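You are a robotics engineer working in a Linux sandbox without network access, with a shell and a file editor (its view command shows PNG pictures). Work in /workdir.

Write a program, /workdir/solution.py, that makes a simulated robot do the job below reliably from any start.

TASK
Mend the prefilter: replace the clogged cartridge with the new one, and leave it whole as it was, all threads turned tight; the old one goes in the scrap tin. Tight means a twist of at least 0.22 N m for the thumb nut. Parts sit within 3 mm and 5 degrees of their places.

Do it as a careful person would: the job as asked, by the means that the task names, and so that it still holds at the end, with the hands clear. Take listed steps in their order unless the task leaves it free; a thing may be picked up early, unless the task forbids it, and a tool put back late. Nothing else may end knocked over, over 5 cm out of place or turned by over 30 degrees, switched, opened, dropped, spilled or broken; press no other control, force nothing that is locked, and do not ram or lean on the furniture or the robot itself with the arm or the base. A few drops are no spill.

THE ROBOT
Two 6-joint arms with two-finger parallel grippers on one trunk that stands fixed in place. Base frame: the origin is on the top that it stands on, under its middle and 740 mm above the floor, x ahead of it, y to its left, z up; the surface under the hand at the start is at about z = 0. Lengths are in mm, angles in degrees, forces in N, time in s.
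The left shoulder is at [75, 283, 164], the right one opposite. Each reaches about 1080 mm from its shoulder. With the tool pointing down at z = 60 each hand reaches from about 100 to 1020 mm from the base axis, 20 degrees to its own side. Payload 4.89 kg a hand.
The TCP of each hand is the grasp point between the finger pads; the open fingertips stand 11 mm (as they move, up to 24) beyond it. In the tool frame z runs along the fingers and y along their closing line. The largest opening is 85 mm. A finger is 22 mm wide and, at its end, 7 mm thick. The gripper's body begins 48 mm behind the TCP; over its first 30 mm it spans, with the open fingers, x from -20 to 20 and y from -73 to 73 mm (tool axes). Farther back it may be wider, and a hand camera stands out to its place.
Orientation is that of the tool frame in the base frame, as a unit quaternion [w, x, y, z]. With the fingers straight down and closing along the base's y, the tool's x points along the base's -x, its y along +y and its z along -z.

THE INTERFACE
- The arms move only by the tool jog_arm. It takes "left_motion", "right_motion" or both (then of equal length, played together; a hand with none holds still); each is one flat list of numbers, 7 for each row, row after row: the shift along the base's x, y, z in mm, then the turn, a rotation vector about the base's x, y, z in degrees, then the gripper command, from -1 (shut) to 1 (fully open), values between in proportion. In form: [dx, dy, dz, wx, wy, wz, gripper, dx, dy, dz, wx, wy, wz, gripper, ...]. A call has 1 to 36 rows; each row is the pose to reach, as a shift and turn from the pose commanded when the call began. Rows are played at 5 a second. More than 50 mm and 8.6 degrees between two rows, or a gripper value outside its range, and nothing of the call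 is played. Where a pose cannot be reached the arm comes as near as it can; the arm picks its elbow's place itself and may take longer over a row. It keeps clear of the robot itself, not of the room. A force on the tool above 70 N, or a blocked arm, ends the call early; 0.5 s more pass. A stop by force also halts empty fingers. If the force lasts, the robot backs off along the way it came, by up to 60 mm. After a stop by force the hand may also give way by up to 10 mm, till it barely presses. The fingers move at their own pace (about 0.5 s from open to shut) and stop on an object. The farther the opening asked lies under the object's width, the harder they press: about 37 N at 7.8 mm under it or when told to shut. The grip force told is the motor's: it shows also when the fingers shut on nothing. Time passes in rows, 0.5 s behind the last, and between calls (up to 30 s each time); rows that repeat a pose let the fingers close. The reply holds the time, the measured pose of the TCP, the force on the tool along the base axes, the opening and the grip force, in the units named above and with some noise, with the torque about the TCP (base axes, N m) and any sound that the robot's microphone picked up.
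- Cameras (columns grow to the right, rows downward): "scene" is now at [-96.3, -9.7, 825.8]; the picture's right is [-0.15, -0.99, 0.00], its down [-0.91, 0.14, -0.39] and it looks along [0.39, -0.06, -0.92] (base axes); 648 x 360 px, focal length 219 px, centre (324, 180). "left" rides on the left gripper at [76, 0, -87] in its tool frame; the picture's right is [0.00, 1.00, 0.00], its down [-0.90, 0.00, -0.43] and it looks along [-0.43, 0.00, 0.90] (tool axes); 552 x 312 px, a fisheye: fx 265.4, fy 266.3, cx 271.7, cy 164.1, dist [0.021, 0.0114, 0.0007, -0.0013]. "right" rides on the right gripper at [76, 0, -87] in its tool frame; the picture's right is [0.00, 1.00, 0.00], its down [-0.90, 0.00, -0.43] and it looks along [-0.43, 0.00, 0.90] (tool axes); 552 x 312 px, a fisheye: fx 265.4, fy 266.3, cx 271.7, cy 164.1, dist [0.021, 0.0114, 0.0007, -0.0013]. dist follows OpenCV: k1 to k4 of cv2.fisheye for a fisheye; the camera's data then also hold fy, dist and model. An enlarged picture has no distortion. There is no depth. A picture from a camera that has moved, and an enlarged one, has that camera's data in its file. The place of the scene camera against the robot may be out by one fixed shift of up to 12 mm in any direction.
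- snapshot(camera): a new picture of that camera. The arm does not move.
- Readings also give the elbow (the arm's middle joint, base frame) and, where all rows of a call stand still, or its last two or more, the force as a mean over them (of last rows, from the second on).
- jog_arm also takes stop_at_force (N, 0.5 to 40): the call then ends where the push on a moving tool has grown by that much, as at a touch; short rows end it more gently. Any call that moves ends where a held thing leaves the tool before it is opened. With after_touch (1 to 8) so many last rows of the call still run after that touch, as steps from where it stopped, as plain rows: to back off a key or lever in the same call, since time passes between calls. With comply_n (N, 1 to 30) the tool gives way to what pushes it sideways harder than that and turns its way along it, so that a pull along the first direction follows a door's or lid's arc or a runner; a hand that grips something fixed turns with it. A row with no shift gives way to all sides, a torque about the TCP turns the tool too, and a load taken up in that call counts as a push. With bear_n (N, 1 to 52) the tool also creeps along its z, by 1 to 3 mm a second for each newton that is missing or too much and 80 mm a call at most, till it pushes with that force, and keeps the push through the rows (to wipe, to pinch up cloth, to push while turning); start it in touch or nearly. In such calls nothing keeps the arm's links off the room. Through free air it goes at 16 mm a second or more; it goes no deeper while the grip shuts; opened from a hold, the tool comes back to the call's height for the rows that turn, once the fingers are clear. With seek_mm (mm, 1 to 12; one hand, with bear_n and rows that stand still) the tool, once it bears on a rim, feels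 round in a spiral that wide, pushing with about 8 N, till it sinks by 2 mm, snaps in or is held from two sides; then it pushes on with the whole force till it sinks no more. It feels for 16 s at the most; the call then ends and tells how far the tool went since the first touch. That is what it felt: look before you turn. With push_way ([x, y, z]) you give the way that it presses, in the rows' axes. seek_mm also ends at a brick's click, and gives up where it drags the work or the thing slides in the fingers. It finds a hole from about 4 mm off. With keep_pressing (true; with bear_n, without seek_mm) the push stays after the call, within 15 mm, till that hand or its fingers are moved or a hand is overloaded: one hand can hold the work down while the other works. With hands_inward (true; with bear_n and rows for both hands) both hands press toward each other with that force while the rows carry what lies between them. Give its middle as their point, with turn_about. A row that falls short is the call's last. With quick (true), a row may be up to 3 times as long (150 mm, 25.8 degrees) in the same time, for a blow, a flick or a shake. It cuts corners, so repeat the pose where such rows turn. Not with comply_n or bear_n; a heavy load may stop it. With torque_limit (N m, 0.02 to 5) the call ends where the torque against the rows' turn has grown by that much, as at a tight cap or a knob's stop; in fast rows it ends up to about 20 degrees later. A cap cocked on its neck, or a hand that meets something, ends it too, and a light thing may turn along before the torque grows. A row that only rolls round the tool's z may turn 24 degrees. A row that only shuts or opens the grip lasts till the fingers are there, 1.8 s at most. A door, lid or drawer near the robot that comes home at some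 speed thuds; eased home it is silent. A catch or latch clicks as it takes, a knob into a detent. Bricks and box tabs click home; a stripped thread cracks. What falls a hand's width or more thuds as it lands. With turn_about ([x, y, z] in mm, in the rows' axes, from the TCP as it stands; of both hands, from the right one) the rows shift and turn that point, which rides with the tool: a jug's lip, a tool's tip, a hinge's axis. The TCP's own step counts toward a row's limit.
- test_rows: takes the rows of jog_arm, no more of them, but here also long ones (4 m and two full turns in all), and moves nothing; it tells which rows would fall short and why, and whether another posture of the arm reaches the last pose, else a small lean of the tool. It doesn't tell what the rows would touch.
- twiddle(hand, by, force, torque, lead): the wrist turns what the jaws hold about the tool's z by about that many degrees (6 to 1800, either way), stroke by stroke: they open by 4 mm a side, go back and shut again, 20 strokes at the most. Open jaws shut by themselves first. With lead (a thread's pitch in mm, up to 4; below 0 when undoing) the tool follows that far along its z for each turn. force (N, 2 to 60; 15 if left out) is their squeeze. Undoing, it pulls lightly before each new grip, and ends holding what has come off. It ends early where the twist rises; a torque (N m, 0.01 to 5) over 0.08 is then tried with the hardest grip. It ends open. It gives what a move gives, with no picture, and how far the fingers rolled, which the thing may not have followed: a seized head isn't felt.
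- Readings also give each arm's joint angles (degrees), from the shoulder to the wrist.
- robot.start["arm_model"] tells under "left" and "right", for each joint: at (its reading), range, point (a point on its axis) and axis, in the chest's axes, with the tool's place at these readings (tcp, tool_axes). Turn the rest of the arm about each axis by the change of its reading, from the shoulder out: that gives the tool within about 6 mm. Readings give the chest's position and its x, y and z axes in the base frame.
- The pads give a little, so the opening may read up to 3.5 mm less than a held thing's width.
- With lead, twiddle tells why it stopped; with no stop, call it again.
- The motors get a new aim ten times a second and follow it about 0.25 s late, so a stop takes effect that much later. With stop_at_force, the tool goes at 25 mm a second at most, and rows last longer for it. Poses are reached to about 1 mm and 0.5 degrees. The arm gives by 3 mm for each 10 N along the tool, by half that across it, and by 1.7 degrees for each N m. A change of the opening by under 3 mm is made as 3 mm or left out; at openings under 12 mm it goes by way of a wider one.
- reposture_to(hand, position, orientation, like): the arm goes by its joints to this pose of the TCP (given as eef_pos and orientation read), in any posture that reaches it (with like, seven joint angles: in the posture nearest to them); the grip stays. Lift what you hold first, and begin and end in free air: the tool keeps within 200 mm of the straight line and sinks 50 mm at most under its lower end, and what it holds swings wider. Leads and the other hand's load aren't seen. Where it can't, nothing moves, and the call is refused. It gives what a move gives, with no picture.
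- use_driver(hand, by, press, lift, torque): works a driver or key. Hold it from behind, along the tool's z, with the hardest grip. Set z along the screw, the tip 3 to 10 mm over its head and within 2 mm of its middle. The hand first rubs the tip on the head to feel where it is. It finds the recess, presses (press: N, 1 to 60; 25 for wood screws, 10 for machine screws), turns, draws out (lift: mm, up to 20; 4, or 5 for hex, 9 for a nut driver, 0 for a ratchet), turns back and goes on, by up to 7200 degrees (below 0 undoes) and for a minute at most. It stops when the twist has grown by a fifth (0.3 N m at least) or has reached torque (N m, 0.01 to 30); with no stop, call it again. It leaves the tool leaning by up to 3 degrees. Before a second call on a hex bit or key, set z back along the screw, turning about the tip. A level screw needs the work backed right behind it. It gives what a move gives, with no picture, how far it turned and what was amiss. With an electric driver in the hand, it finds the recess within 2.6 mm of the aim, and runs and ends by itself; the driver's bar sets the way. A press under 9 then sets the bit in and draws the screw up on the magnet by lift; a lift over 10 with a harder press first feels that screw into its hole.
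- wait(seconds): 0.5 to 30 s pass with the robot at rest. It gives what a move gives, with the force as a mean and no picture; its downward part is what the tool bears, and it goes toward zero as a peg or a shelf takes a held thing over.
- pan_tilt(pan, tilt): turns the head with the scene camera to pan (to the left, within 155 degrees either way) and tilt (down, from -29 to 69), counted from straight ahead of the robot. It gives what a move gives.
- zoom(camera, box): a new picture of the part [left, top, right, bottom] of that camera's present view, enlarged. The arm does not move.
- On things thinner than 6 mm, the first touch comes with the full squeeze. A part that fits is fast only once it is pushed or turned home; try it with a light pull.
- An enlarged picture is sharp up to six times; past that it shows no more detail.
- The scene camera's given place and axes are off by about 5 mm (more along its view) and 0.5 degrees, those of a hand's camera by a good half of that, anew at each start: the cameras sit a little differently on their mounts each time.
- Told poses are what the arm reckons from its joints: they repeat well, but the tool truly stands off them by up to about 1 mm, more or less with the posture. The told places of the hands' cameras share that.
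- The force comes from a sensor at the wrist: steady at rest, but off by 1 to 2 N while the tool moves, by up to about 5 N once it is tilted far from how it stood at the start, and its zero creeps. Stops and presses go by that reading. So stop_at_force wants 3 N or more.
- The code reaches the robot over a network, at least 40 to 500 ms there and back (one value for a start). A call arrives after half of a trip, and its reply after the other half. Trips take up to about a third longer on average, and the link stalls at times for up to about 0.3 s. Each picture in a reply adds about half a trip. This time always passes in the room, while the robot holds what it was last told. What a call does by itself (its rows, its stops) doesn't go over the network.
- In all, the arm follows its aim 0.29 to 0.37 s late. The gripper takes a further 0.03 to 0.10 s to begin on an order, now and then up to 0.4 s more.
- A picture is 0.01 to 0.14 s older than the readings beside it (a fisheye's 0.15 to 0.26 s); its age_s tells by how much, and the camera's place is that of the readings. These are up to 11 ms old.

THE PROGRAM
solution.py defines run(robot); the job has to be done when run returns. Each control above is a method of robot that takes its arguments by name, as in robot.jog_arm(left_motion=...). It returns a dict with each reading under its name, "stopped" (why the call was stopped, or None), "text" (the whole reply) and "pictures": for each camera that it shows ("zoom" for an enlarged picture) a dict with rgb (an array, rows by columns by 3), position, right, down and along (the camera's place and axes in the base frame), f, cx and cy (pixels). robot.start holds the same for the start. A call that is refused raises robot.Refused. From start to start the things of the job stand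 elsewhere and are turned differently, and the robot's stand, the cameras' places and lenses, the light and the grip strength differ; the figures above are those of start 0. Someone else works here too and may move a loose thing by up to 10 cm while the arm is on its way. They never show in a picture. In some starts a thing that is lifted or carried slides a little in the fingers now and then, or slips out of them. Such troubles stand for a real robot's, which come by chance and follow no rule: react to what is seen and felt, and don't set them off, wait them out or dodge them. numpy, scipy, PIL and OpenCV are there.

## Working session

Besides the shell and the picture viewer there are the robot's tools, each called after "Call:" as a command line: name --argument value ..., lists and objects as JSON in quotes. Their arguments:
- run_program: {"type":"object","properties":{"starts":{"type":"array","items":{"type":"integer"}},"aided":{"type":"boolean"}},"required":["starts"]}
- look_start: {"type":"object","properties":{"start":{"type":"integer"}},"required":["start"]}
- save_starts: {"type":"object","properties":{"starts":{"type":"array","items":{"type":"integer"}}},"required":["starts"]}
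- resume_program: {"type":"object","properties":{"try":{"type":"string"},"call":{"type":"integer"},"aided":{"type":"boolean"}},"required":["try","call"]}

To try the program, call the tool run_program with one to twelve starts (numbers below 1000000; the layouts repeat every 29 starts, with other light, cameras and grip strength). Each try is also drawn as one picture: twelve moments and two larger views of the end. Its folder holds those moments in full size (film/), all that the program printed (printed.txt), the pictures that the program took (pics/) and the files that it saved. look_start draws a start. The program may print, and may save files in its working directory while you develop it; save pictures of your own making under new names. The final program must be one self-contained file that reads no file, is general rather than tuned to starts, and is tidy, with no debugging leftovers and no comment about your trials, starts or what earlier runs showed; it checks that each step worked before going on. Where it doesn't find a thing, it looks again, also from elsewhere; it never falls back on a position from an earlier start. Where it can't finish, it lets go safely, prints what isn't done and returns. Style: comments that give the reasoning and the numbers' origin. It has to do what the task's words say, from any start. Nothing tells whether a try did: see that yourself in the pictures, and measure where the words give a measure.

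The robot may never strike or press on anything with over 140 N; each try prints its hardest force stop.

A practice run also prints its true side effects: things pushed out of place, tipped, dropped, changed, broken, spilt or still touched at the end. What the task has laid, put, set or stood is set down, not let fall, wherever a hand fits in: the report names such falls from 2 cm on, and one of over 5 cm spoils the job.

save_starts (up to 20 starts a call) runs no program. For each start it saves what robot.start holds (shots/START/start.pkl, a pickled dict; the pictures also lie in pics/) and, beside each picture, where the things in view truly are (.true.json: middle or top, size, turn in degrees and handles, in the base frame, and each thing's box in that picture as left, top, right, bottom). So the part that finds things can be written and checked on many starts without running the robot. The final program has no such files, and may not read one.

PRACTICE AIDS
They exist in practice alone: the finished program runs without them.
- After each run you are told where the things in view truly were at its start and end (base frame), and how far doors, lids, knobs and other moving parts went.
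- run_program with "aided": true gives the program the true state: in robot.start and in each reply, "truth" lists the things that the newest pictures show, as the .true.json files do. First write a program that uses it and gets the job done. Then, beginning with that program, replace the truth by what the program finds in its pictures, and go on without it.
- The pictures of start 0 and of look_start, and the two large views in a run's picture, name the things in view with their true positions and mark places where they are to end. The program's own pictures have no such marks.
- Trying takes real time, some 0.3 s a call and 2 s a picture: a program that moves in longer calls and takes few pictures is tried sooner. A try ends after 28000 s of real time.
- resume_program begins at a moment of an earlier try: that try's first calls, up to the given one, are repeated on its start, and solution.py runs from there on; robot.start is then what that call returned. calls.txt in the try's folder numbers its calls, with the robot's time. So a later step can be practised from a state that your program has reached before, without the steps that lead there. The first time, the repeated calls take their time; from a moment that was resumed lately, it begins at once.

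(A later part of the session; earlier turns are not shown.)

```bash
cd /workdir && cat runs/021_start0/log.txt | cut -c1-220; cat runs/021_start0/printed.txt; ls runs/021_start0
```

```text
[0 #0] get_ready left
[5 #5] calibrate right [345.  128.5   0. ]
[13 #11]    measure prefilter exp [339.  119.5   0. ] -> [341.1 120.1  -3.3] tilt 0.0 q 0.94  ([340.0, 120.0], 26.0, -90.0, 0)
[20 #15]    measure prefilter exp [339.  119.5   0. ] -> [339.8 119.4  -3.8] tilt 0.0 q 0.96  ([340.0, 120.0], 26.0, -90.0, 0)
[25 #19]    measure prefilter exp [339.  119.5   0. ] -> [339.5 119.2  -4. ] tilt 0.0 q 0.94  ([340.0, 120.0], 26.0, -90.0, 0)
[32 #23]    measure prefilter exp [339.  119.5   0. ] -> [340.7 119.8  -3.5] tilt 0.0 q 0.90  ([340.0, 120.0], 26.0, -90.0, 0)
[38 #27]    measure prefilter exp [339.  119.5   0. ] -> [340.3 121.   -3.6] tilt 0.0 q 0.94  ([340.0, 120.0], 26.0, -90.0, 0)
[38 #27]    rod [340.1 120.2   0. ] mount [ 76.2   0.3 -89.    0.1   0.1  -0.3]
[44 #29] calibrate left [345.  128.5   0. ]
[52 #35]    measure prefilter exp [339.  119.5   0. ] -> [338.9 119.5   3.2] tilt 0.0 q 0.95  ([340.0, 120.0], 26.0, -90.0, 0)
[56 #37]    measure prefilter exp [339.  119.5   0. ] -> [340.2 121.6   2.5] tilt 0.0 q 0.93  ([340.0, 120.0], 26.0, -90.0, 0)
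[61 #41]    measure prefilter exp [339.  119.5   0. ] -> [339.9 121.1   2.4] tilt 0.0 q 0.92  ([340.0, 120.0], 26.0, -90.0, 0)
[67 #45]    measure prefilter exp [339.  119.5   0. ] -> [338.9 119.4   2.9] tilt 0.0 q 0.91  ([340.0, 120.0], 26.0, -90.0, 0)
[73 #48]    measure prefilter exp [339.  119.5   0. ] -> [340.7 119.    2.8] tilt 0.0 q 0.91  ([340.0, 120.0], 26.0, -90.0, 0)
[73 #48]    rod [340.3 120.    0. ] mount [ 75.3   2.1 -84.   -0.   -0.2   0.1]
[79 #56]    tin [ 315.  -117.5    0. ] 4 0.97
[79 #58] take_off left thumb nut
[92 #62]    measure thumb nut exp [340.3 120.  162. ] -> [340.4 119.8 161.4] tilt 0.0 q 0.97 spin 59.7 ([340.0, 120.0], 162.0, -90.0, 0)
[92 #62] grip left thumb nut
[102 #68] unscrew left
[116 #76]    stop  {'stop_at_force': 7} [340.3 119.8 189.9] yaw 112.0 [0.8, 0.9, 1.4] ([340.0, 120.0], 163.0, -170.0, 0)
[132 #84]    stop  {'stop_at_force': 7} [340.3 119.4 191.7] yaw 111.7 [0.1, -0.3, 1.1] ([340.0, 120.0], 164.0, 110.0, 0)
[147 #92]    stop  {'stop_at_force': 7} [340.1 120.1 192.3] yaw 112.4 [0.0, 0.7, -0.1] ([340.0, 120.0], 164.0, 30.0, 0)
[162 #100]    stop  {'stop_at_force': 7} [339.9 120.2 193. ] yaw 112.0 [0.1, 0.3, 0.4] ([340.0, 120.0], 165.0, -51.0, 0)
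[177 #108]    stop  {'stop_at_force': 7} [340.  120.  193.5] yaw 112.0 [-0.9, 0.9, 1.0] ([340.0, 120.0], 166.0, -131.0, 0)
[192 #116]    stop  {'stop_at_force': 7} [340.5 119.4 193.9] yaw 112.4 [-0.3, 0.1, 1.1] ([340.0, 120.0], 167.0, 150.0, 0)
[208 #124]    stop  {'stop_at_force': 7} [340.1 119.9 195.5] yaw 112.2 [-0.1, 0.4, 0.7] ([340.0, 120.0], 167.0, 69.0, 0)
[229 #135] check_grasp left
[229 #136]    measure thumb nut exp [339.9 120.7 282. ] -> [340.7 120.7 281.5] tilt 0.4 q 0.94 spin 58.8 ([339.0, 121.0], 283.0, -151.0, 1)
[229 #136]    grasp top [-0.4  0.4  6.5] [0.7 0.2]
[232 #138]    tin [ 313.5 -113.     0. ] 4 0.87
[232 #138] check_grasp left
[232 #139]    measure thumb nut exp [201.2 207.4 281.6] -> [201.7 207.  281.7] tilt 0.8 q 0.92 spin 56.9 ([200.0, 207.0], 282.0, -92.0, 1)
[232 #139]    grasp top [-0.6  0.1  6.4] [0.8 0.8]
[232 #139] set_down left [201. 208.   0.] 30
[247 #143]    stop  {'stop_at_force': 4} [200.6 207.7  27.4] yaw 29.7 [0.3, 0.4, 1.3] ([200.0, 208.0], 0.0, -93.0, 1)
[250 #146]    measure thumb nut exp [201.  207.9  -1. ] -> [200.5 208.2  -1. ] tilt 0.0 q 0.92 spin 56.7 ([200.0, 208.0], 0.0, -93.0, 0)
[250 #146] take_off left housing
[260 #152]    measure housing exp [340.3 120.   26. ] -> [340.4 119.9  25.1] tilt 0.0 q 0.89  ([340.0, 120.0], 26.0, -90.0, 0)
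[260 #152] grip left housing
[276 #161] check_grasp left
[276 #162]    measure housing exp [339.3 120.  194.9] -> [340.4 120.  194.7] tilt 0.2 q 0.73  ([340.0, 120.0], 196.0, -90.0, 0)
[276 #162]    grasp top [-0.1  0.2 10.2] [0.4 0.1]
[280 #164]    tin [ 319.5 -114.5    0. ] 4 0.32
[280 #164] check_grasp left
[280 #165]    measure housing exp [495.8 -44.  194.3] -> [495.6 -44.  194.4] tilt 0.4 q 0.78  ([494.0, -44.0], 195.0, -91.0, 0)
[280 #165]    grasp top [-0.   0.2 10.1] [0.4 0.1]
[280 #165] set_down left [495. -44.   0.] 0
[292 #168]    stop  {'stop_at_force': 4} [495.1 -44.3 145.1] yaw -0.2 [-0.2, -0.2, 1.6] ([494.0, -44.0], 0.0, -91.0, 0)
[296 #171]    measure housing exp [494.9 -44.   -1. ] -> [494.4 -43.9  -0.8] tilt 0.0 q 0.85  ([494.0, -44.0], 0.0, -91.0, 0)
[296 #171] take_off left sealing disc
[306 #177]    measure sealing disc exp [340.3 120.  121. ] -> [340.6 120.1 120. ] tilt 0.0 q 0.83  ([340.0, 120.0], 121.0, -90.0, 0)
[306 #177] grip left sealing disc
[321 #186] check_grasp left
[321 #187]    measure sealing disc exp [340.3 120.  279.7] -> [340.6 120.  279.5] tilt 0.5 q 0.87  ([340.0, 120.0], 281.0, -90.0, 0)
[321 #187]    grasp top [-0.2 -0.1 12.2] [ 0.3 -0.2]
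[324 #189]    tin [ 313.5 -111.5    0. ] 4 0.91
[324 #189] check_grasp left
[324 #190]    measure sealing disc exp [390.3 271.1 279.5] -> [390.3 271.3 279.4] tilt 0.3 q 0.89  ([389.0, 271.0], 281.0, -90.0, 1)
[324 #190]    grasp top [-0.2  0.1 12.3] [ 0.1 -0.4]
[324 #190] set_down left [390. 271.   0.] 0
[339 #194]    stop  {'stop_at_force': 4} [390.  271.   29.1] yaw 0.3 [0.0, -0.1, 2.1] ([389.0, 271.0], 0.0, -90.0, 0)
[342 #197]    measure sealing disc exp [390.1 271.1  -1.2] -> [389.8 271.1  -1. ] tilt 0.0 q 0.89  ([389.0, 271.0], 0.0, -90.0, 0)
[342 #197] discard left
[348 #201]    tin [ 315.  -117.5    0. ] 4 0.97
[360 #206]    measure clogged cartridge exp [340.3 120.   26. ] -> [340.6 120.3  24.8] tilt 0.0 q 0.88  ([340.0, 120.0], 26.0, -90.0, 0)
[360 #206] grip left clogged cartridge
[368 #211] scrap left
[372 #212] check_grasp left
[372 #213]    measure clogged cartridge exp [340.7 120.5 208.3] -> [340.7 120.3 208.5] tilt 0.1 q 0.92  ([340.0, 120.0], 209.0, -90.0, 0)
[372 #213]    grasp top [-0.4  0.1  6.8] [-0.3  0.2]
[375 #215]    tin [ 313.5 -116.     0. ] 4 0.72
[375 #215] check_grasp left
[375 #216]    measure clogged cartridge exp [ 314.7 -118.2  207.8] -> [ 314.5 -118.   207.8] tilt 0.3 q 0.90  ([314.0, -118.0], 209.0, -90.0, 0)
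[375 #216]    grasp top [-0.4  0.1  6.8] [-0.4  0.1]
[375 #216] set_down left [ 315.  -117.5    4. ] 0
[389 #220]    stop  {'stop_at_force': 4} [ 314.5 -118.   105.2] yaw -0.2 [0.2, 0.0, 1.6] ([314.0, -118.0], 4.0, -86.0, 0)
[392 #223]    measure clogged cartridge exp [ 314.7 -118.2    3.4] -> [ 315.  -117.8    2.7] tilt 0.0 q 0.94  ([314.0, -118.0], 4.0, -86.0, 0)
[395 #225]    tin [ 313.5 -116.     0. ] 4 0.96
[395 #225] put_on left new cartridge
[400 #228]    tin [ 291.  -117.5    0. ] 0 0.4
[400 #229]    measure new cartridge exp [171.  97.   0.] -> [171.6  97.5  -1.4] tilt 0.0 q 0.90  ([171.0, 98.0], 0.0, 122.0, 0)
[407 #232]    measure new cartridge exp [171.6  97.5  -1.4] -> [172.1  98.   -0.8] tilt 0.0 q 0.88  ([171.0, 98.0], 0.0, 122.0, 0)
[407 #232] grip left new cartridge
[419 #240] fit_on_rod left
[427 #243] check_grasp left
[427 #244]    measure new cartridge exp [341.4 119.9 195.5] -> [341.2 120.3 195. ] tilt 0.6 q 0.85  ([340.0, 120.0], 195.0, 122.0, 1)
[427 #244]    grasp top [0.6 0.2 7.5] [ 0.2 -0.1]
[439 #248]    stop  {'stop_at_force': 8} [341.2 119.9 127.7] yaw -0.2 [0.2, 0.2, 2.2] ([340.0, 120.0], 26.0, 126.0, 0)
[442 #251]    measure new cartridge exp [340.8 119.7  25.2] -> [340.3 119.7  25.1] tilt 0.0 q 0.90  ([340.0, 120.0], 26.0, 126.0, 0)
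[442 #251] put_on left sealing disc
[448 #255]    tin [ 313.5 -116.     0. ] 4 0.86
[448 #256]    measure sealing disc exp [385.3 269.6  -1. ] -> [389.5 270.7  -2.3] tilt 0.0 q 0.96  ([389.0, 271.0], 0.0, -90.0, 0)
[459 #259]    measure sealing disc exp [389.5 270.7  -2.3] -> [390.  271.1  -0.9] tilt 0.0 q 0.89  ([389.0, 271.0], 0.0, -90.0, 0)
[459 #259] grip left sealing disc
[470 #267] fit_on_rod left
[480 #270] check_grasp left
[480 #271]    measure sealing disc exp [341.  119.6 194.8] -> [341.6 119.9 193.8] tilt 0.1 q 0.90  ([341.0, 120.0], 195.0, -89.0, 1)
[480 #271]    grasp top [-0.6  0.3 13. ] [ 0.1 -0.2]
[488 #275]    stop  {'stop_at_force': 8} [340.3 119.4 150.8] yaw -0.2 [0.6, 0.2, 2.4] ([340.0, 119.0], 121.0, -89.0, 0)
[491 #278]    measure sealing disc exp [340.8 119.6 119.8] -> [340.6 119.8 120.1] tilt 0.0 q 0.84  ([340.0, 119.0], 121.0, -89.0, 0)
[491 #278] put_on left housing
[497 #282]    tin [ 318. -113.    0.] 4 0.3
[497 #283]    measure housing exp [492.9 -43.9  -0.8] -> [494.3 -43.9  -0.4] tilt 0.0 q 0.97  ([494.0, -44.0], 0.0, -91.0, 0)
[503 #286]    measure housing exp [494.3 -43.9  -0.4] -> [494.4 -43.9  -1.1] tilt 0.0 q 0.86  ([494.0, -44.0], 0.0, -91.0, 0)
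[503 #286] grip left housing
[512 #292] fit_on_rod left
[520 #295] check_grasp left
[520 #296]    measure housing exp [339.5 119.6 194.8] -> [340.  120.2 194.3] tilt 0.4 q 0.71  ([340.0, 120.0], 195.0, -91.0, 0)
[520 #296]    grasp top [-0.3  0.1 10.5] [ 0.1 -0.2]
[532 #300]    stop  {'stop_at_force': 8} [340.5 119.9 171.4] yaw 0.3 [0.4, 0.8, 0.9] ([340.0, 120.0], 26.0, -90.0, 0)
[536 #303]    measure housing exp [341.6 120.5  24.9] -> [340.1 120.4  24.9] tilt 0.0 q 0.87  ([340.0, 120.0], 26.0, -90.0, 0)
[536 #303] fasten left
[542 #307]    tin [ 277.5 -105.5    0. ] 88 0.45
[542 #308]    measure thumb nut exp [199.  206.7  -1. ] -> [199.8 207.2  -1. ] tilt 0.0 q 0.91 spin 56.7 ([200.0, 208.0], 0.0, -93.0, 0)
[552 #311]    measure thumb nut exp [199.8 207.2  -1. ] -> [200.2 207.6  -1.1] tilt 0.0 q 0.96 spin 56.7 ([200.0, 208.0], 0.0, -93.0, 0)
[552 #311] grip left thumb nut
[564 #319] screw_on left
[564 #319] start_thread left
[573 #322] check_grasp left
[573 #323]    measure thumb nut exp [340.7 119.8 195.2] -> [341.2 120.1 189.4] tilt 0.9 q 0.97 spin 50.9 ([341.0, 120.0], 190.0, -99.0, 0)
[573 #323]    grasp top [-0.3  0.1 11.8] [ 0.3 -0.7]
[579 #327] check_grasp left
[579 #328]    measure thumb nut exp [340.  119.7 182.6] -> [340.4 119.7 182.3] tilt 1.4 q 0.96 spin 43.3 ([340.0, 119.0], 183.0, 14.0, 1)
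[579 #328]    grasp top [-0.1 -0.1 12. ] [ 0.1 -0.1]
[586 #332]    stop  {'stop_at_force': 5} [340.  120.2 200.7] yaw 112.4 [-0.3, 0.5, 2.1] ([340.0, 120.0], 168.0, 14.0, 0)
[593 #334]    stop  {'stop_at_force': 7} [339.9 120.1 200. ] yaw -167.5 [-0.4, 0.7, 0.3] ([340.0, 120.0], 167.0, 94.0, 0)
[596 #337]    measure thumb nut exp [339.7 120.1 166. ] -> [339.9 120.3 166.4] tilt 0.0 q 0.98 spin 3.3 ([340.0, 120.0], 167.0, 94.0, 0)
[596 #337] grip left thumb nut
[718 #391]    stop stopped in row 19 (left hand): the torque grew by the amount asked; the commanded pose is now the measured one {'torque_limit': 0.14} [340.  120.2 189.2] yaw -89.4 [2.4, -0.2, 0.2] ([340.0, 120.0], 162
[718 #391] tighten left
[730 #398]    stop stopped in row 7 (left hand): the torque grew by the amount asked; the commanded pose is now the measured one {'torque_limit': 0.5} [340.  120.  188.8] yaw 17.9 [0.1, 1.0, 0.5] ([340.0, 120.0], 162.0, 
[732 #399]    tight True yaw 9.6 ([340.0, 120.0], 162.0, -8.0, 0)
[735 #402]    measure thumb nut exp [340.  120.  160.6] -> [340.2 120.2 161. ] tilt 0.0 q 0.94 spin 21.4 ([340.0, 120.0], 162.0, -8.0, 0)
[735 #402] recover left
[740 #404] PRINT The prefilter is mended.
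The prefilter is mended.
calls.txt
film
film.png
log.txt
pics
printed.txt
solution.py
```

View /workdir/runs/021_start0/film.png

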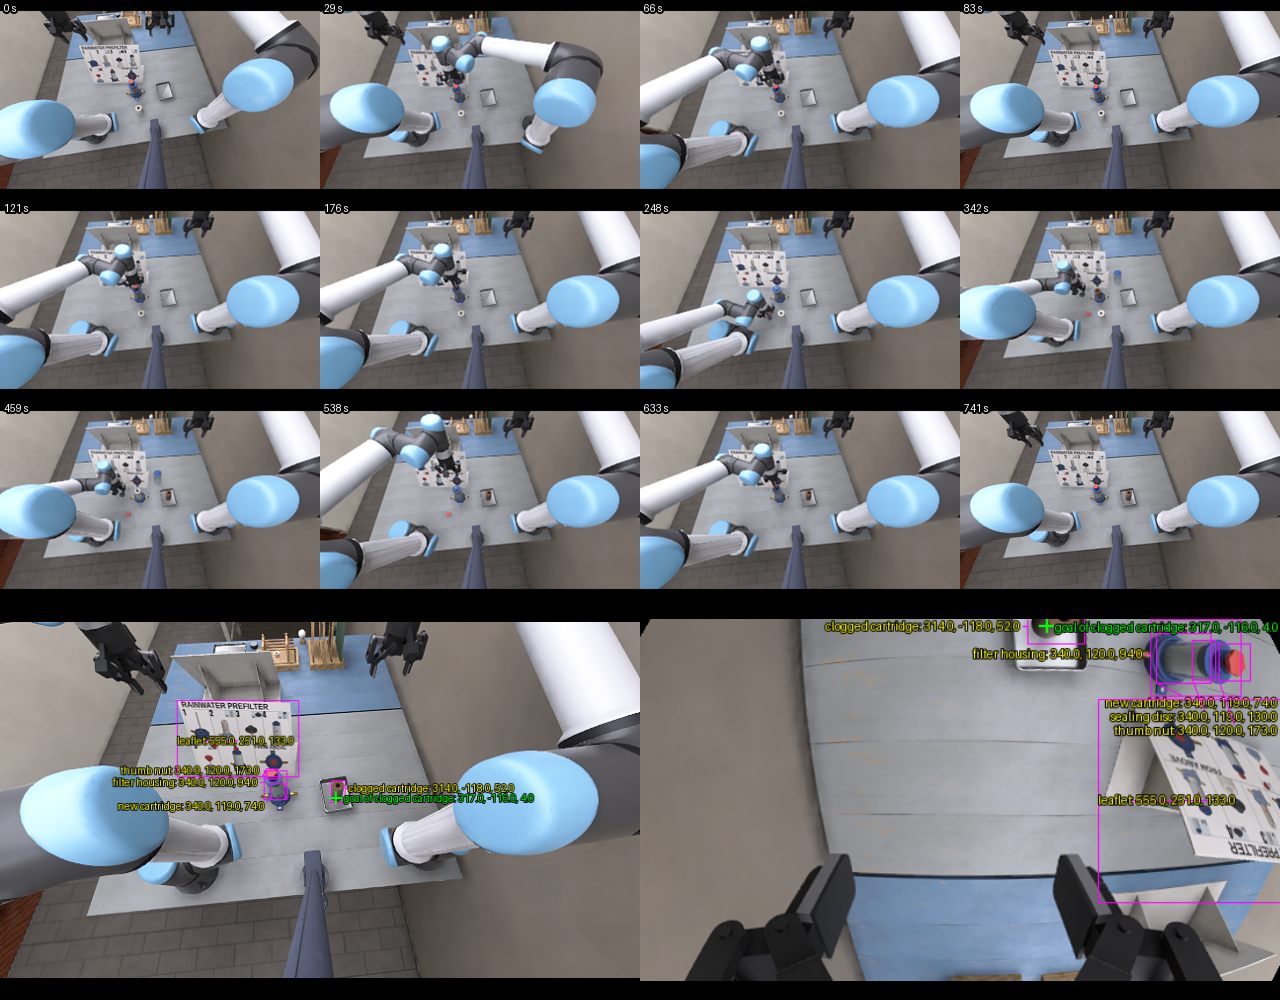

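Call:
run_program --starts '[122,123,128,130,139,141,142,144,125,132,133,135]' --aided true

```text
start 122: the program ran to its end; ended at 813 s after 473 calls; force stops 0; side effects: none; picture: runs/022_start122/film.png
truly, at the start (base frame, mm): new cartridge middle [411.0, -17.0, 48.0], turned 58.0 degrees; sealing disc middle [290.0, 70.0, 130.0], turned -90.0 degrees; filter housing middle [290.0, 70.0, 94.0], turned -90.0 degrees; thumb nut middle [290.0, 70.0, 173.0], turned -90.0 degrees; clogged cartridge middle [290.0, 70.0, 74.0], turned -90.0 degrees; scrap top [185.0, -200.0, 4.0], turned -122.0 degrees; leaflet middle [607.0, 55.0, 133.0], turned -83.0 degrees; leaflet middle [911.0, 270.0, 133.0], turned 90.0 degrees
truly, at the end (base frame, mm): new cartridge middle [290.0, 70.0, 74.0], turned 59.0 degrees; sealing disc middle [290.0, 70.0, 130.0], turned -67.0 degrees; filter housing middle [290.0, 69.0, 94.0], turned -90.0 degrees; thumb nut middle [290.0, 70.0, 173.0], turned -31.0 degrees; clogged cartridge middle [184.0, -201.0, 52.0], turned -160.0 degrees; scrap top [185.0, -200.0, 4.0], turned -122.0 degrees
Mishap: the housing slipped out of the fingers.
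Mishap: the new cartridge slipped out of the fingers.
The prefilter is mended.

start 123: the program ran to its end; ended at 709 s after 428 calls; force stops 0; side effects: none; picture: runs/022_start123/film.png
truly, at the start (base frame, mm): new cartridge middle [300.0, -15.0, 48.0], turned -84.0 degrees; sealing disc middle [290.0, 120.0, 130.0], turned -90.0 degrees; filter housing middle [290.0, 120.0, 94.0], turned -90.0 degrees; thumb nut middle [290.0, 120.0, 173.0], turned -90.0 degrees; clogged cartridge middle [290.0, 120.0, 74.0], turned -90.0 degrees; scrap top [280.0, -237.0, 4.0], turned -63.0 degrees; leaflet middle [562.0, 257.0, 133.0], turned -85.0 degrees
truly, at the end (base frame, mm): new cartridge middle [291.0, 120.0, 74.0], turned -85.0 degrees; sealing disc middle [290.0, 119.0, 130.0], turned -68.0 degrees; filter housing middle [290.0, 119.0, 94.0], turned -90.0 degrees; thumb nut middle [290.0, 120.0, 173.0], turned -47.0 degrees; clogged cartridge middle [273.0, -235.0, 52.0], turned -90.0 degrees; scrap top [280.0, -237.0, 4.0], turned -63.0 degrees; leaflet middle [562.0, 257.0, 133.0], turned -85.0 degrees
The prefilter is mended.

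start 128: the program ran to its end; ended at 809 s after 441 calls; force stops 0; side effects: none; picture: runs/022_start128/film.png
truly, at the start (base frame, mm): new cartridge middle [369.0, -86.0, 48.0], turned 123.0 degrees; sealing disc middle [340.0, 20.0, 130.0], turned -90.0 degrees; filter housing middle [340.0, 20.0, 94.0], turned -90.0 degrees; thumb nut middle [340.0, 20.0, 173.0], turned -90.0 degrees; clogged cartridge middle [340.0, 20.0, 74.0], turned -90.0 degrees; scrap top [201.0, -130.0, 4.0], turned 50.0 degrees; leaflet middle [567.0, 77.0, 133.0], turned -78.0 degrees
truly, at the end (base frame, mm): new cartridge middle [340.0, 20.0, 74.0], turned 124.0 degrees; sealing disc middle [340.0, 20.0, 130.0], turned -84.0 degrees; filter housing middle [340.0, 19.0, 94.0], turned -90.0 degrees; thumb nut middle [340.0, 20.0, 173.0], turned -33.0 degrees; clogged cartridge middle [194.0, -132.0, 52.0], turned -90.0 degrees; scrap top [201.0, -130.0, 4.0], turned 50.0 degrees
The prefilter is mended.

start 130: the program ran to its end; ended at 714 s after 425 calls; force stops 0; side effects: none; picture: runs/022_start130/film.png
truly, at the start (base frame, mm): new cartridge middle [402.0, -134.0, 48.0], turned -44.0 degrees; sealing disc middle [340.0, 20.0, 130.0], turned -90.0 degrees; filter housing middle [340.0, 20.0, 94.0], turned -90.0 degrees; thumb nut middle [340.0, 20.0, 173.0], turned -90.0 degrees; clogged cartridge middle [340.0, 20.0, 74.0], turned -90.0 degrees; scrap top [224.0, -313.0, 4.0], turned -61.0 degrees; leaflet middle [591.0, -23.0, 133.0], turned -96.0 degrees
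truly, at the end (base frame, mm): new cartridge middle [340.0, 19.0, 74.0], turned -44.0 degrees; sealing disc middle [340.0, 20.0, 130.0], turned -90.0 degrees; filter housing middle [339.0, 20.0, 94.0], turned -90.0 degrees; thumb nut middle [340.0, 20.0, 173.0], turned -48.0 degrees; clogged cartridge middle [223.0, -313.0, 52.0], turned -90.0 degrees; scrap top [224.0, -313.0, 4.0], turned -61.0 degrees; leaflet middle [591.0, -23.0, 133.0], turned -96.0 degrees
The prefilter is mended.

start 139: the program ran to its end; ended at 699 s after 426 calls; force stops 0; side effects: none; picture: runs/022_start139/film.png
truly, at the start (base frame, mm): new cartridge middle [232.0, -25.0, 48.0], turned 103.0 degrees; sealing disc middle [340.0, 120.0, 130.0], turned -90.0 degrees; filter housing middle [340.0, 120.0, 94.0], turned -90.0 degrees; thumb nut middle [340.0, 120.0, 173.0], turned -90.0 degrees; clogged cartridge middle [340.0, 120.0, 74.0], turned -90.0 degrees; scrap top [302.0, -212.0, 4.0], turned -76.0 degrees; leaflet middle [569.0, 20.0, 133.0], turned -81.0 degrees; scrap tin middle [302.0, -212.0, 18.0], turned -76.0 degrees
truly, at the end (base frame, mm): new cartridge middle [340.0, 119.0, 74.0], turned 103.0 degrees; sealing disc middle [340.0, 120.0, 130.0], turned -65.0 degrees; filter housing middle [340.0, 120.0, 94.0], turned -91.0 degrees; thumb nut middle [340.0, 120.0, 173.0], turned -44.0 degrees; clogged cartridge middle [298.0, -214.0, 52.0], turned -90.0 degrees; scrap top [302.0, -212.0, 4.0], turned -76.0 degrees
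The prefilter is mended.

start 141: the program ran to its end; ended at 688 s after 447 calls; force stops 0; side effects: none; picture: runs/022_start141/film.png
truly, at the start (base frame, mm): new cartridge middle [333.0, -173.0, 48.0], turned -127.0 degrees; sealing disc middle [340.0, 20.0, 130.0], turned -90.0 degrees; filter housing middle [340.0, 20.0, 94.0], turned -90.0 degrees; thumb nut middle [340.0, 20.0, 173.0], turned -90.0 degrees; clogged cartridge middle [340.0, 20.0, 74.0], turned -90.0 degrees; scrap top [131.0, -165.0, 4.0], turned -2.0 degrees; leaflet middle [643.0, 158.0, 133.0], turned -80.0 degrees
truly, at the end (base frame, mm): new cartridge middle [339.0, 20.0, 74.0], turned -132.0 degrees; sealing disc middle [340.0, 20.0, 130.0], turned -107.0 degrees; filter housing middle [340.0, 19.0, 94.0], turned -91.0 degrees; thumb nut middle [340.0, 20.0, 173.0], turned -35.0 degrees; clogged cartridge middle [142.0, -169.0, 52.0], turned -95.0 degrees; scrap top [131.0, -165.0, 4.0], turned -2.0 degrees
The prefilter is mended.

start 142: the program ran to its end; ended at 823 s after 418 calls; force stops 0; side effects: none; picture: runs/022_start142/film.png
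truly, at the start (base frame, mm): new cartridge middle [394.0, -1.0, 48.0], turned 123.0 degrees; sealing disc middle [340.0, 120.0, 130.0], turned -90.0 degrees; filter housing middle [340.0, 120.0, 94.0], turned -90.0 degrees; thumb nut middle [340.0, 120.0, 173.0], turned -90.0 degrees; clogged cartridge middle [340.0, 120.0, 74.0], turned -90.0 degrees; scrap top [228.0, -118.0, 4.0], turned -77.0 degrees; leaflet middle [602.0, 244.0, 133.0], turned -89.0 degrees
truly, at the end (base frame, mm): new cartridge middle [340.0, 121.0, 74.0], turned 123.0 degrees; sealing disc middle [339.0, 120.0, 130.0], turned -90.0 degrees; filter housing middle [339.0, 120.0, 94.0], turned -90.0 degrees; thumb nut middle [340.0, 120.0, 173.0], turned -18.0 degrees; clogged cartridge middle [226.0, -116.0, 52.0], turned -90.0 degrees; scrap top [228.0, -118.0, 4.0], turned -77.0 degrees; leaflet middle [602.0, 244.0, 133.0], turned -89.0 degrees
The prefilter is mended.

start 144: the program ran to its end; ended at 846 s after 466 calls; force stops 0; side effects: none; picture: runs/022_start144/film.png
truly, at the start (base frame, mm): new cartridge middle [244.0, -18.0, 48.0], turned 43.0 degrees; sealing disc middle [290.0, 120.0, 130.0], turned -90.0 degrees; filter housing middle [290.0, 120.0, 94.0], turned -90.0 degrees; thumb nut middle [290.0, 120.0, 173.0], turned -90.0 degrees; clogged cartridge middle [290.0, 120.0, 74.0], turned -90.0 degrees; scrap top [158.0, -191.0, 4.0], turned -108.0 degrees; leaflet middle [498.0, 235.0, 133.0], turned -72.0 degrees
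truly, at the end (base frame, mm): new cartridge middle [290.0, 120.0, 74.0], turned 43.0 degrees; sealing disc middle [289.0, 120.0, 130.0], turned -67.0 degrees; filter housing middle [289.0, 120.0, 94.0], turned -91.0 degrees; thumb nut middle [290.0, 120.0, 173.0], turned -88.0 degrees; clogged cartridge middle [158.0, -192.0, 52.0], turned 130.0 degrees; scrap top [158.0, -191.0, 4.0], turned -108.0 degrees; leaflet middle [498.0, 235.0, 133.0], turned -72.0 degrees
Mishap: the sealing disc slipped out of the fingers.
The prefilter is mended.

start 125: the program ran to its end; ended at 769 s after 461 calls; force stops 0; side effects: none; picture: runs/022_start125/film.png
truly, at the start (base frame, mm): new cartridge middle [168.0, -100.0, 48.0], turned 63.0 degrees; sealing disc middle [340.0, 20.0, 130.0], turned -90.0 degrees; filter housing middle [340.0, 20.0, 94.0], turned -90.0 degrees; thumb nut middle [340.0, 20.0, 173.0], turned -90.0 degrees; clogged cartridge middle [340.0, 20.0, 74.0], turned -90.0 degrees; scrap top [330.0, -291.0, 4.0], turned -115.0 degrees; leaflet middle [595.0, -87.0, 133.0], turned -104.0 degrees
truly, at the end (base frame, mm): new cartridge middle [340.0, 21.0, 74.0], turned 64.0 degrees; sealing disc middle [340.0, 19.0, 130.0], turned -85.0 degrees; filter housing middle [340.0, 20.0, 94.0], turned -94.0 degrees; thumb nut middle [340.0, 20.0, 173.0], turned -32.0 degrees; clogged cartridge middle [327.0, -291.0, 52.0], turned -89.0 degrees; scrap top [330.0, -291.0, 4.0], turned -115.0 degrees; leaflet middle [595.0, -87.0, 133.0], turned -104.0 degrees; scrap tin middle [330.0, -291.0, 18.0], turned -115.0 degrees
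Mishap: the clogged cartridge slipped out of the fingers.
The prefilter is mended.

start 132: the program ran to its end; ended at 688 s after 429 calls; force stops 0; side effects: none; picture: runs/022_start132/film.png
truly, at the start (base frame, mm): new cartridge middle [123.0, 30.0, 48.0], turned -175.0 degrees; sealing disc middle [340.0, 120.0, 130.0], turned -90.0 degrees; filter housing middle [340.0, 120.0, 94.0], turned -90.0 degrees; thumb nut middle [340.0, 120.0, 173.0], turned -90.0 degrees; clogged cartridge middle [340.0, 120.0, 74.0], turned -90.0 degrees; scrap top [418.0, -70.0, 4.0], turned 7.0 degrees; scrap tin middle [418.0, -70.0, 18.0], turned 7.0 degrees; leaflet middle [656.0, 61.0, 133.0], turned -90.0 degrees
truly, at the end (base frame, mm): new cartridge middle [340.0, 120.0, 74.0], turned -175.0 degrees; sealing disc middle [340.0, 120.0, 130.0], turned -67.0 degrees; filter housing middle [340.0, 120.0, 94.0], turned -91.0 degrees; thumb nut middle [340.0, 120.0, 173.0], turned -32.0 degrees; clogged cartridge middle [416.0, -69.0, 52.0], turned -90.0 degrees; scrap top [418.0, -70.0, 4.0], turned 7.0 degrees
The prefilter is mended.

start 133: the program ran to its end; ended at 1024 s after 1068 calls; force stops 0; side effects: none; picture: runs/022_start133/film.png
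truly, at the start (base frame, mm): new cartridge middle [149.0, -56.0, 48.0], turned -118.0 degrees; sealing disc middle [290.0, 70.0, 130.0], turned -90.0 degrees; filter housing middle [290.0, 70.0, 94.0], turned -90.0 degrees; thumb nut middle [290.0, 70.0, 173.0], turned -90.0 degrees; clogged cartridge middle [290.0, 70.0, 74.0], turned -90.0 degrees; scrap top [235.0, -251.0, 4.0], turned -88.0 degrees; leaflet middle [511.0, -28.0, 133.0], turned -88.0 degrees
truly, at the end (base frame, mm): new cartridge middle [109.0, -156.0, 24.0], turned -85.0 degrees; sealing disc middle [347.0, -85.0, 9.0], turned -90.0 degrees; filter housing middle [348.0, 229.0, 68.0], turned -90.0 degrees; thumb nut middle [243.0, 229.0, 11.0], turned -112.0 degrees; clogged cartridge middle [237.0, -249.0, 52.0], turned -94.0 degrees; leaflet middle [511.0, -28.0, 133.0], turned -88.0 degrees
Mishap: the new cartridge slipped out of the fingers.
Mishap: the new cartridge is nowhere to be seen.
Mishap: the new cartridge is nowhere to be seen.
Mishap: the new cartridge is nowhere to be seen.
Mishap: the new cartridge is nowhere to be seen.
Mishap: the new cartridge is nowhere to be seen.
Mishap: the new cartridge is nowhere to be seen.
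Mishap: the new cartridge is nowhere to be seen.
Not done: fit the new cartridge; fit the sealing disc; fit the housing; screw the thumb nut tight.

start 135: the program ran to its end; ended at 697 s after 434 calls; force stops 0; side effects: none; picture: runs/022_start135/film.png
truly, at the start (base frame, mm): new cartridge middle [448.0, 181.0, 48.0], turned -123.0 degrees; filter housing middle [340.0, 120.0, 94.0], turned -90.0 degrees; thumb nut middle [340.0, 120.0, 173.0], turned -90.0 degrees; clogged cartridge middle [340.0, 120.0, 74.0], turned -90.0 degrees; scrap top [319.0, -145.0, 4.0], turned -100.0 degrees
truly, at the end (base frame, mm): new cartridge middle [340.0, 119.0, 74.0], turned -108.0 degrees; sealing disc middle [340.0, 120.0, 130.0], turned -90.0 degrees; filter housing middle [339.0, 120.0, 94.0], turned -90.0 degrees; thumb nut middle [340.0, 120.0, 173.0], turned -45.0 degrees; clogged cartridge middle [319.0, -147.0, 52.0], turned -91.0 degrees; scrap top [319.0, -145.0, 4.0], turned -100.0 degrees
The prefilter is mended.
```

```bash
cd /workdir; for s in 122 144 125 133; do echo == $s; grep -n -B5 -A9 "slipped" runs/022_start$s/log.txt | cut -c1-200 | head -34; done
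```

```text
== 122
37-[246 #140]    measure thumb nut exp [242.9 229.   -1. ] -> [242.1 229.1  -0.8] tilt 0.0 q 0.94 spin 38.8 ([242.0, 230.0], 0.0, -111.0, 0)
38-[246 #140] take_off left housing
39-[257 #146]    measure housing exp [289.7  69.6  26. ] -> [289.8  69.4  25.7] tilt 0.0 q 0.83  ([290.0, 70.0], 26.0, -90.0, 0)
40-[257 #146] grip left housing
41-[271 #155]    stop stopped in row 5 (left hand): the held thing left the tool; the commanded pose is now the measured one {} [289.6  70.2 232.3] yaw -0.0 [0.0, 0.0, -1.2] ([290.0, 69.0], 26.0, -91.
42:[271 #155] PRINT Mishap: the housing slipped out of the fingers.
43-[271 #155] recover left
44-[274 #157] take_off left housing
45-[281 #162]    measure housing exp [289.8  69.4  25.7] -> [289.7  69.3  25.8] tilt 0.0 q 0.82  ([290.0, 69.0], 26.0, -91.0, 0)
46-[281 #162] grip left housing
47-[294 #169] check_grasp left
48-[294 #170]    measure housing exp [289.9  69.1 194.5] -> [290.2  68.4 193.9] tilt 0.3 q 0.67  ([290.0, 69.0], 194.0, -91.0, 0)
49-[294 #170]    grasp top [ 0.3 -0.1 10.6] [0.2 0.3]
50-[297 #172]    tin [ 184.5 -194.     0. ] 56 0.58
51-[297 #172] check_grasp left
--
94-[439 #249]    measure new cartridge exp [465.6  44.1  -0.3] -> [467.1  45.   -0.4] tilt 0.0 q 0.88  ([467.0, 45.0], 0.0, 60.0, 0)
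95-[446 #252]    measure new cartridge exp [467.1  45.   -0.4] -> [466.8  44.7  -1. ] tilt 0.0 q 0.86  ([467.0, 45.0], 0.0, 60.0, 0)
96-[446 #252] grip left new cartridge
97-[458 #260] fit_on_rod left
98-[460 #261]    stop stopped in row 5 (left hand): the held thing left the tool; the commanded pose is now the measured one {} [467.   44.7 164.2] yaw -0.0 [0.1, -0.9, -1.0] ([467.0, 46.0], 0.0, 59.0
99:[460 #261] PRINT Mishap: the new cartridge slipped out of the fingers.
100-[460 #261] recover left
101-[464 #263] put_on left new cartridge
102-[467 #266]    tin [ 387. -143.    0.] 92 0.18
103-[467 #267]    measure new cartridge exp [465.3  44.7  -1. ] -> [467.   45.7  -1. ] tilt 0.0 q 0.88  ([467.0, 46.0], 0.0, 59.0, 0)
104-[474 #270]    measure new cartridge exp [467.   45.7  -1. ] -> [466.8  45.7  -0.6] tilt 0.0 q 0.85  ([467.0, 46.0], 0.0, 59.0, 0)
105-[474 #270] grip left new cartridge
106-[484 #276] fit_on_rod left
107-[491 #279] check_grasp left
108-[491 #280]    measure new cartridge exp [290.1  68.8 195. ] -> [289.9  68.7 194.5] tilt 0.6 q 0.84  ([290.0, 69.0], 195.0, 59.0, 1)
== 144
100-[508 #270]    measure sealing disc exp [469.4 -84.8  -0.9] -> [473.7 -85.3  -1.4] tilt 0.0 q 0.96  ([474.0, -86.0], 0.0, -120.0, 0)
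101-[519 #273]    measure sealing disc exp [473.7 -85.3  -1.4] -> [474.2 -86.2  -0.6] tilt 0.0 q 0.84  ([474.0, -86.0], 0.0, -120.0, 0)
102-[519 #273] grip left sealing disc
103-[532 #281] fit_on_rod left
104-[533 #282]    stop stopped in row 5 (left hand): the held thing left the tool; the commanded pose is now the measured one {} [473.6 -86.7  98.1] yaw -30.3 [0.4, -0.4, -0.3] ([474.0, -83.0], 0.0, -
105:[533 #282] PRINT Mishap: the sealing disc slipped out of the fingers.
106-[533 #282] recover left
107-[538 #284] put_on left sealing disc
108-[541 #287]    tin [ 288.  -240.5    0. ] 72 0.23
109-[541 #288]    measure sealing disc exp [469.7 -81.7  -0.6] -> [474.1 -83.   -1.4] tilt 0.0 q 0.95  ([474.0, -83.0], 0.0, -101.0, 0)
110-[552 #291]    measure sealing disc exp [474.1 -83.   -1.4] -> [474.3 -83.9  -0.6] tilt 0.0 q 0.86  ([474.0, -83.0], 0.0, -101.0, 0)
111-[552 #291] grip left sealing disc
112-[564 #298] fit_on_rod left
113-[574 #301] check_grasp left
114-[574 #302]    measure sealing disc exp [288.9 120.3 195.2] -> [289.1 120.  196.6] tilt 0.2 q 0.87  ([288.0, 120.0], 197.0, -68.0, 0)
== 125
66-[338 #200]    tin [ 327.  -291.5    0. ] 64 0.95
67-[350 #205]    measure clogged cartridge exp [339.7  20.   26. ] -> [340.1  19.9  25.8] tilt 0.0 q 0.89  ([340.0, 20.0], 26.0, -90.0, 0)
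68-[350 #205] grip left clogged cartridge
69-[359 #211] scrap left
70-[362 #212]    stop stopped in row 8 (left hand): the held thing left the tool; the commanded pose is now the measured one {} [339.7  20.2 244.5] yaw 0.3 [-0.1, -0.2, 0.2] ([340.0, 20.0], 26.0, -89.
71:[362 #212] PRINT Mishap: the clogged cartridge slipped out of the fingers.
72-[362 #212] recover left
73-[365 #214] discard left
74-[368 #217]    tin [ 327.  -291.5    0. ] 64 0.95
75-[380 #222]    measure clogged cartridge exp [340.1  19.9  25.8] -> [340.   20.2  25.7] tilt 0.0 q 0.89  ([340.0, 20.0], 26.0, -89.0, 0)
76-[380 #222] grip left clogged cartridge
77-[389 #228] scrap left
78-[393 #229] check_grasp left
79-[393 #230]    measure clogged cartridge exp [340.1  20.4 207.4] -> [339.2  20.7 207.2] tilt 0.1 q 0.95  ([339.0, 21.0], 207.0, -89.0, 0)
80-[393 #230]    grasp top [0.6 0.2 7.2] [-0.2 -0.1]
== 133
84-[379 #230]    measure new cartridge exp [148.8 -56.   -0.7] -> [149.  -55.9  -0.6] tilt 0.0 q 0.91  ([149.0, -56.0], 0.0, -118.0, 0)
85-[379 #230] grip left new cartridge
86-[390 #238] fit_on_rod left
87-[395 #240] TEXT ['heard: thud']
88-[395 #240]    stop stopped in row 5 (left hand): the held thing left the tool; the commanded pose is now the measured one {} [218.2   6.1 309.6] yaw 0.0 [-1.8, 0.7, -0.1] ([99.0, -49.0], -10.0, -85
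89:[395 #240] PRINT Mishap: the new cartridge slipped out of the fingers.
90-[395 #240] recover left
91-[397 #241] put_on left new cartridge
92-[400 #244]    tin [ 231.  -249.5    0. ] 92 0.64
93-[400 #245]    measure new cartridge exp [ 134.  -135.4   -0.6] -> NONE ([109.0, -156.0], -9.0, -85.0, 90)
94-[400 #246]    measure new cartridge exp [ 134.  -135.4   -0.6] -> NONE ([109.0, -156.0], -9.0, -85.0, 90)
95-[400 #247]    measure new cartridge exp [  74.  -136.9   -0.6] -> NONE ([109.0, -156.0], -9.0, -85.0, 90)
96-[400 #248]    measure new cartridge exp [276.5 -84.4  -0.6] -> NONE ([109.0, -156.0], -9.0, -85.0, 90)
97-[400 #248] search left new cartridge
98-[409 #254]    measure new cartridge exp [ 490.5 -212.     0. ] -> NONE ([109.0, -156.0], -9.0, -85.0, 90)
```

```bash
cd /workdir && for s in 122 123 128 130 139 141 142 144 125 132 133 135; do echo == $s; grep -h "grasp top" runs/022_start$s/log.txt | sed 's/.*grasp top//' | tr -d '\n' | tr -s ' '; echo; done; grep -h "TEXT" runs/022_start*/log.txt | cut -c1-260 | head -20
```

```text
== 122
 [-0.3 -0.1 7.3] [ 0.5 -0.5] [-0.3 -0.2 7.3] [ 0.7 -0.2] [ 0.3 -0.1 10.6] [0.2 0.3] [ 0.1 0.1 11. ] [0.4 0.2] [ 0.1 0. 12.1] [0.6 0.1] [-0. -0.1 12. ] [0.8 0.2] [-0. 0.2 7.2] [0.1 0. ] [ 0.2 -0. 7. ] [-0.2 0. ] [ 0.6 -0.1 7.5] [0.2 0. ] [ 0.2 0.1 11.6] [ 0.5 -0.2] [ 0.3 -0. 10.2] [ 0.3 -0.1] [-0.2 -0. 12.7] [ 1.8 -0.6] [ 0.2 0. 12.4] [0.9 0.1]
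== 123
 [-1.5 -0.3 7.4] [ 1.5 -0.3] [-1.3 -0.5 7.4] [ 1.4 -0.2] [-0.7 -0.3 10.4] [0.1 0. ] [-0.6 -0.3 10.4] [0.1 0.1] [-0.5 -0.5 12.3] [ 0.6 -0. ] [-0.3 -0.5 12.4] [0.3 0.1] [ 0.1 -0.4 6.9] [-0. -0.4] [ 0. -0.4 6.8] [-0.1 -0.4] [-0.4 -0.2 7.1] [-0.5 0.4] [-0.1 -0.4 12.9] [ 0.4 -0. ] [-0.2 -0.4 10.9] [ 0. -0.2] [-0.2 -0.4 6.6] [ 1.6 -0. ] [ 0.1 -0.1 6.7] [1. 0.]
== 128
 [-0.7 0.1 6.5] [ 0.5 -0.5] [-0.6 -0.1 6.4] [ 0.5 -0.1] [-0.7 0.1 10.4] [0.7 0.1] [-0.6 0.1 10.4] [ 0.7 -0.3] [-0.7 0.2 12.5] [0.5 0.1] [-0.5 0.2 12.6] [0.5 0.2] [-0.2 -0.1 7.2] [-0.2 0.2] [-0.3 0.2 7.1] [-0.2 -0. ] [0. 0. 6.2] [ 0.1 -0.1] [-0.1 0.2 12.5] [ 0.2 -0.1] [-0.5 0. 10.4] [0.4 0.2] [ 0.9 -0. 6.5] [ 0.8 -0.5] [0.9 0.1 6.5] [ 0.8 -0.4]
== 130
 [-0.6 0. 7.3] [1.6 0.5] [-0.3 -0.1 6.9] [ 0.9 -0. ] [-0.2 0.1 11.1] [0.1 0.4] [-0.2 0.1 11.1] [0.2 0.4] [-0.3 0.1 11.9] [ 0.1 -0.1] [-0.3 0.1 11.8] [ 0. -0.] [ 0.1 -0. 8. ] [ 0.4 -0.3] [0.1 0.1 8. ] [ 0.3 -0.3] [-0.1 0.1 7.3] [ 0.2 -0.2] [ 0.1 0.1 13. ] [ 0.6 -0. ] [ 0.3 -0.2 11.3] [0.5 0.1] [-0.2 -0.2 6.3] [ 1.2 -0.1] [-0.3 0.1 6.2] [ 0.9 -0.3]
== 139
 [-0.2 0.3 6.7] [ 1.4 -0.5] [-0. 0.2 6.5] [1.2 0.1] [ 0.9 0.1 10.4] [0. 0.1] [ 0.7 0.1 10.7] [0.2 0.5] [-0.3 0.2 11.7] [ 0.9 -0.1] [-0.1 0.1 11.8] [0.7 0.1] [-0.1 0.1 7. ] [-0.2 -0.3] [-0.1 0.1 7.1] [-0.2 -0.3] [0. 0.2 7.3] [ 0.3 -0.1] [-0.3 0.3 12.8] [-0.1 0.2] [ 0. 0.2 10.5] [ 0.1 -0.2] [0.2 0.2 6.4] [0.2 0.6] [0.2 0.2 6.3] [0.2 0.7]
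== 141
 [-0.5 0.1 11.7] [ 0.8 -0.2] [-0.9 0. 11.4] [ 1. -0.4] [ 0.3 -0. 10.9] [0.1 0.1] [ 0.2 -0.1 11.2] [0.1 0.3] [-0.5 0.1 11.9] [ 0.2 -0.1] [-0.6 0.3 11.9] [ 0. -0.2] [-0. 0. 7.1] [-0. -0.4] [-0.3 0.1 7.6] [-0.4 -0.3] [-0.3 0.2 7. ] [-0.4 0.3] [ 0.4 0.2 12.6] [-0.1 -0.3] [-0.4 0.1 10.5] [-0.2 -0.1] [-0.2 0.1 7.2] [1.8 0.3] [-0.2 0.2 6.7] [ 1.2 -0.8]
== 142
 [-0.8 0.1 7.5] [1.6 0. ] [-0.6 0. 7.1] [1.6 0. ] [-1.1 0.1 10.7] [0.2 0.3] [-1.1 0.2 11.1] [0.2 0.1] [-0.2 0.1 12.6] [ 0.7 -0.1] [-0.2 0.2 12.8] [0.4 0.1] [-0.1 0.1 6.8] [0.2 0. ] [-0.1 0.1 6.9] [0.1 0.1] [-0.6 0. 7.2] [0.1 0.2] [-0.6 0.1 12.4] [0.9 0.2] [-0.3 0. 10.4] [ 0.4 -0.1] [0.4 0.2 6.4] [2.2 0. ] [0.6 0.2 6.3] [1.5 0.1]
== 144
 [-1.1 -0.1 7.9] [ 1.4 -0.6] [-1. -0.1 8. ] [ 1.3 -0.3] [ 0.3 -0.4 10.6] [-0.2 -0.3] [ 0.2 -0.3 10.7] [-0.3 -0.7] [-0.5 -0.4 11.9] [ 0.2 -0.3] [-0.6 -0.1 12.1] [ 0. -0.5] [-0.6 -0.3 6.7] [ 0.1 -0.3] [-0.6 -0.3 7.3] [-0. -0.3] [-0.2 -0.4 6.9] [ 0.3 -0. ] [-0. -0.3 10.6] [ 0.3 -0. ] [-0.8 -0.2 9.5] [ 0.2 -0.3] [-0.6 -0.1 8.4] [ 1.2 -0.1] [-0.4 -0.4 8.5] [ 0.7 -0.4]
== 125
 [-0.1 0.2 6.9] [1.2 0. ] [ 0.1 -0. 6.9] [ 1.2 -0.1] [-0.4 0.1 10.7] [-0. -0.2] [-0.5 0. 10.7] [ 0.1 -0.2] [-0.7 0.2 12.2] [0.4 0.1] [-0.6 0.2 11.3] [0.4 0.2] [0.6 0.2 7.2] [-0.2 -0.1] [0.5 0.1 7.2] [-0.2 -0.1] [ 0.7 -0.1 6.8] [-0.3 -0.3] [-0.7 0.1 12.6] [-0.1 0.2] [-0.3 0.2 11.2] [0.2 0.1] [0.5 0.2 6. ] [0.5 0.4] [0.3 0.1 5.9] [0.5 0.2]
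== 132
 [-0.6 0.2 6.6] [1.3 0.5] [-0.6 -0. 6.1] [1.2 0.2] [ 0.1 -0.2 9.9] [ 0.5 -0.5] [ 0. -0.2 9.9] [ 0.6 -0.5] [-0.6 -0.1 12.3] [ 0.6 -0.1] [-0.5 -0.3 12.4] [0.5 0.1] [-0.2 -0.1 7.5] [0. 0.] [-0.1 0. 7.4] [-0.1 -0.1] [ 0.2 -0. 7.1] [0.3 0. ] [-0.6 -0.1 13.1] [0.6 0.2] [-1.4 -0.1 10.8] [0.4 0. ] [ 0.4 -0.1 6.2] [1.5 0.2] [0.8 0.1 6.2] [1. 0.1]
== 133
 [ 0. -0.3 5.9] [ 0.6 -0.1] [-0. -0.3 5.9] [ 0.8 -0.4] [-0.8 -0.3 10.3] [ 0.1 -0.3] [-0.8 -0.2 9.9] [ 0.1 -0. ] [ 0.1 -0.2 12.5] [ 0. -0.4] [-0.1 -0.3 12.5] [ 0.2 -0.8] [-0.2 -0.3 7.8] [-0.2 -0.1] [-0.2 -0.3 7.8] [-0.3 -0.1]
== 135
 [-1.4 0.2 7.2] [1.1 0.2] [-1.2 0.1 7.3] [1.4 0.4] [-0.3 0. 10.1] [-0.2 0.3] [-0.2 0.3 10.4] [-0.1 -0. ] [-0.4 0.3 13.1] [0.2 0.2] [-0.6 0.1 13.2] [0.1 0.2] [0.4 0.1 7.3] [0.2 0.4] [0.4 0.1 7.4] [0.2 0.5] [0.1 0.3 7.4] [-0.4 0.6] [ 0.3 -0.2 12.8] [0.2 0.7] [-0.3 0.2 10.5] [0.2 0.5] [-0.1 0.1 7.3] [1.1 0.4] [0.3 0.3 7.3] [0.5 0.3]
[395 #240] TEXT ['heard: thud']
```

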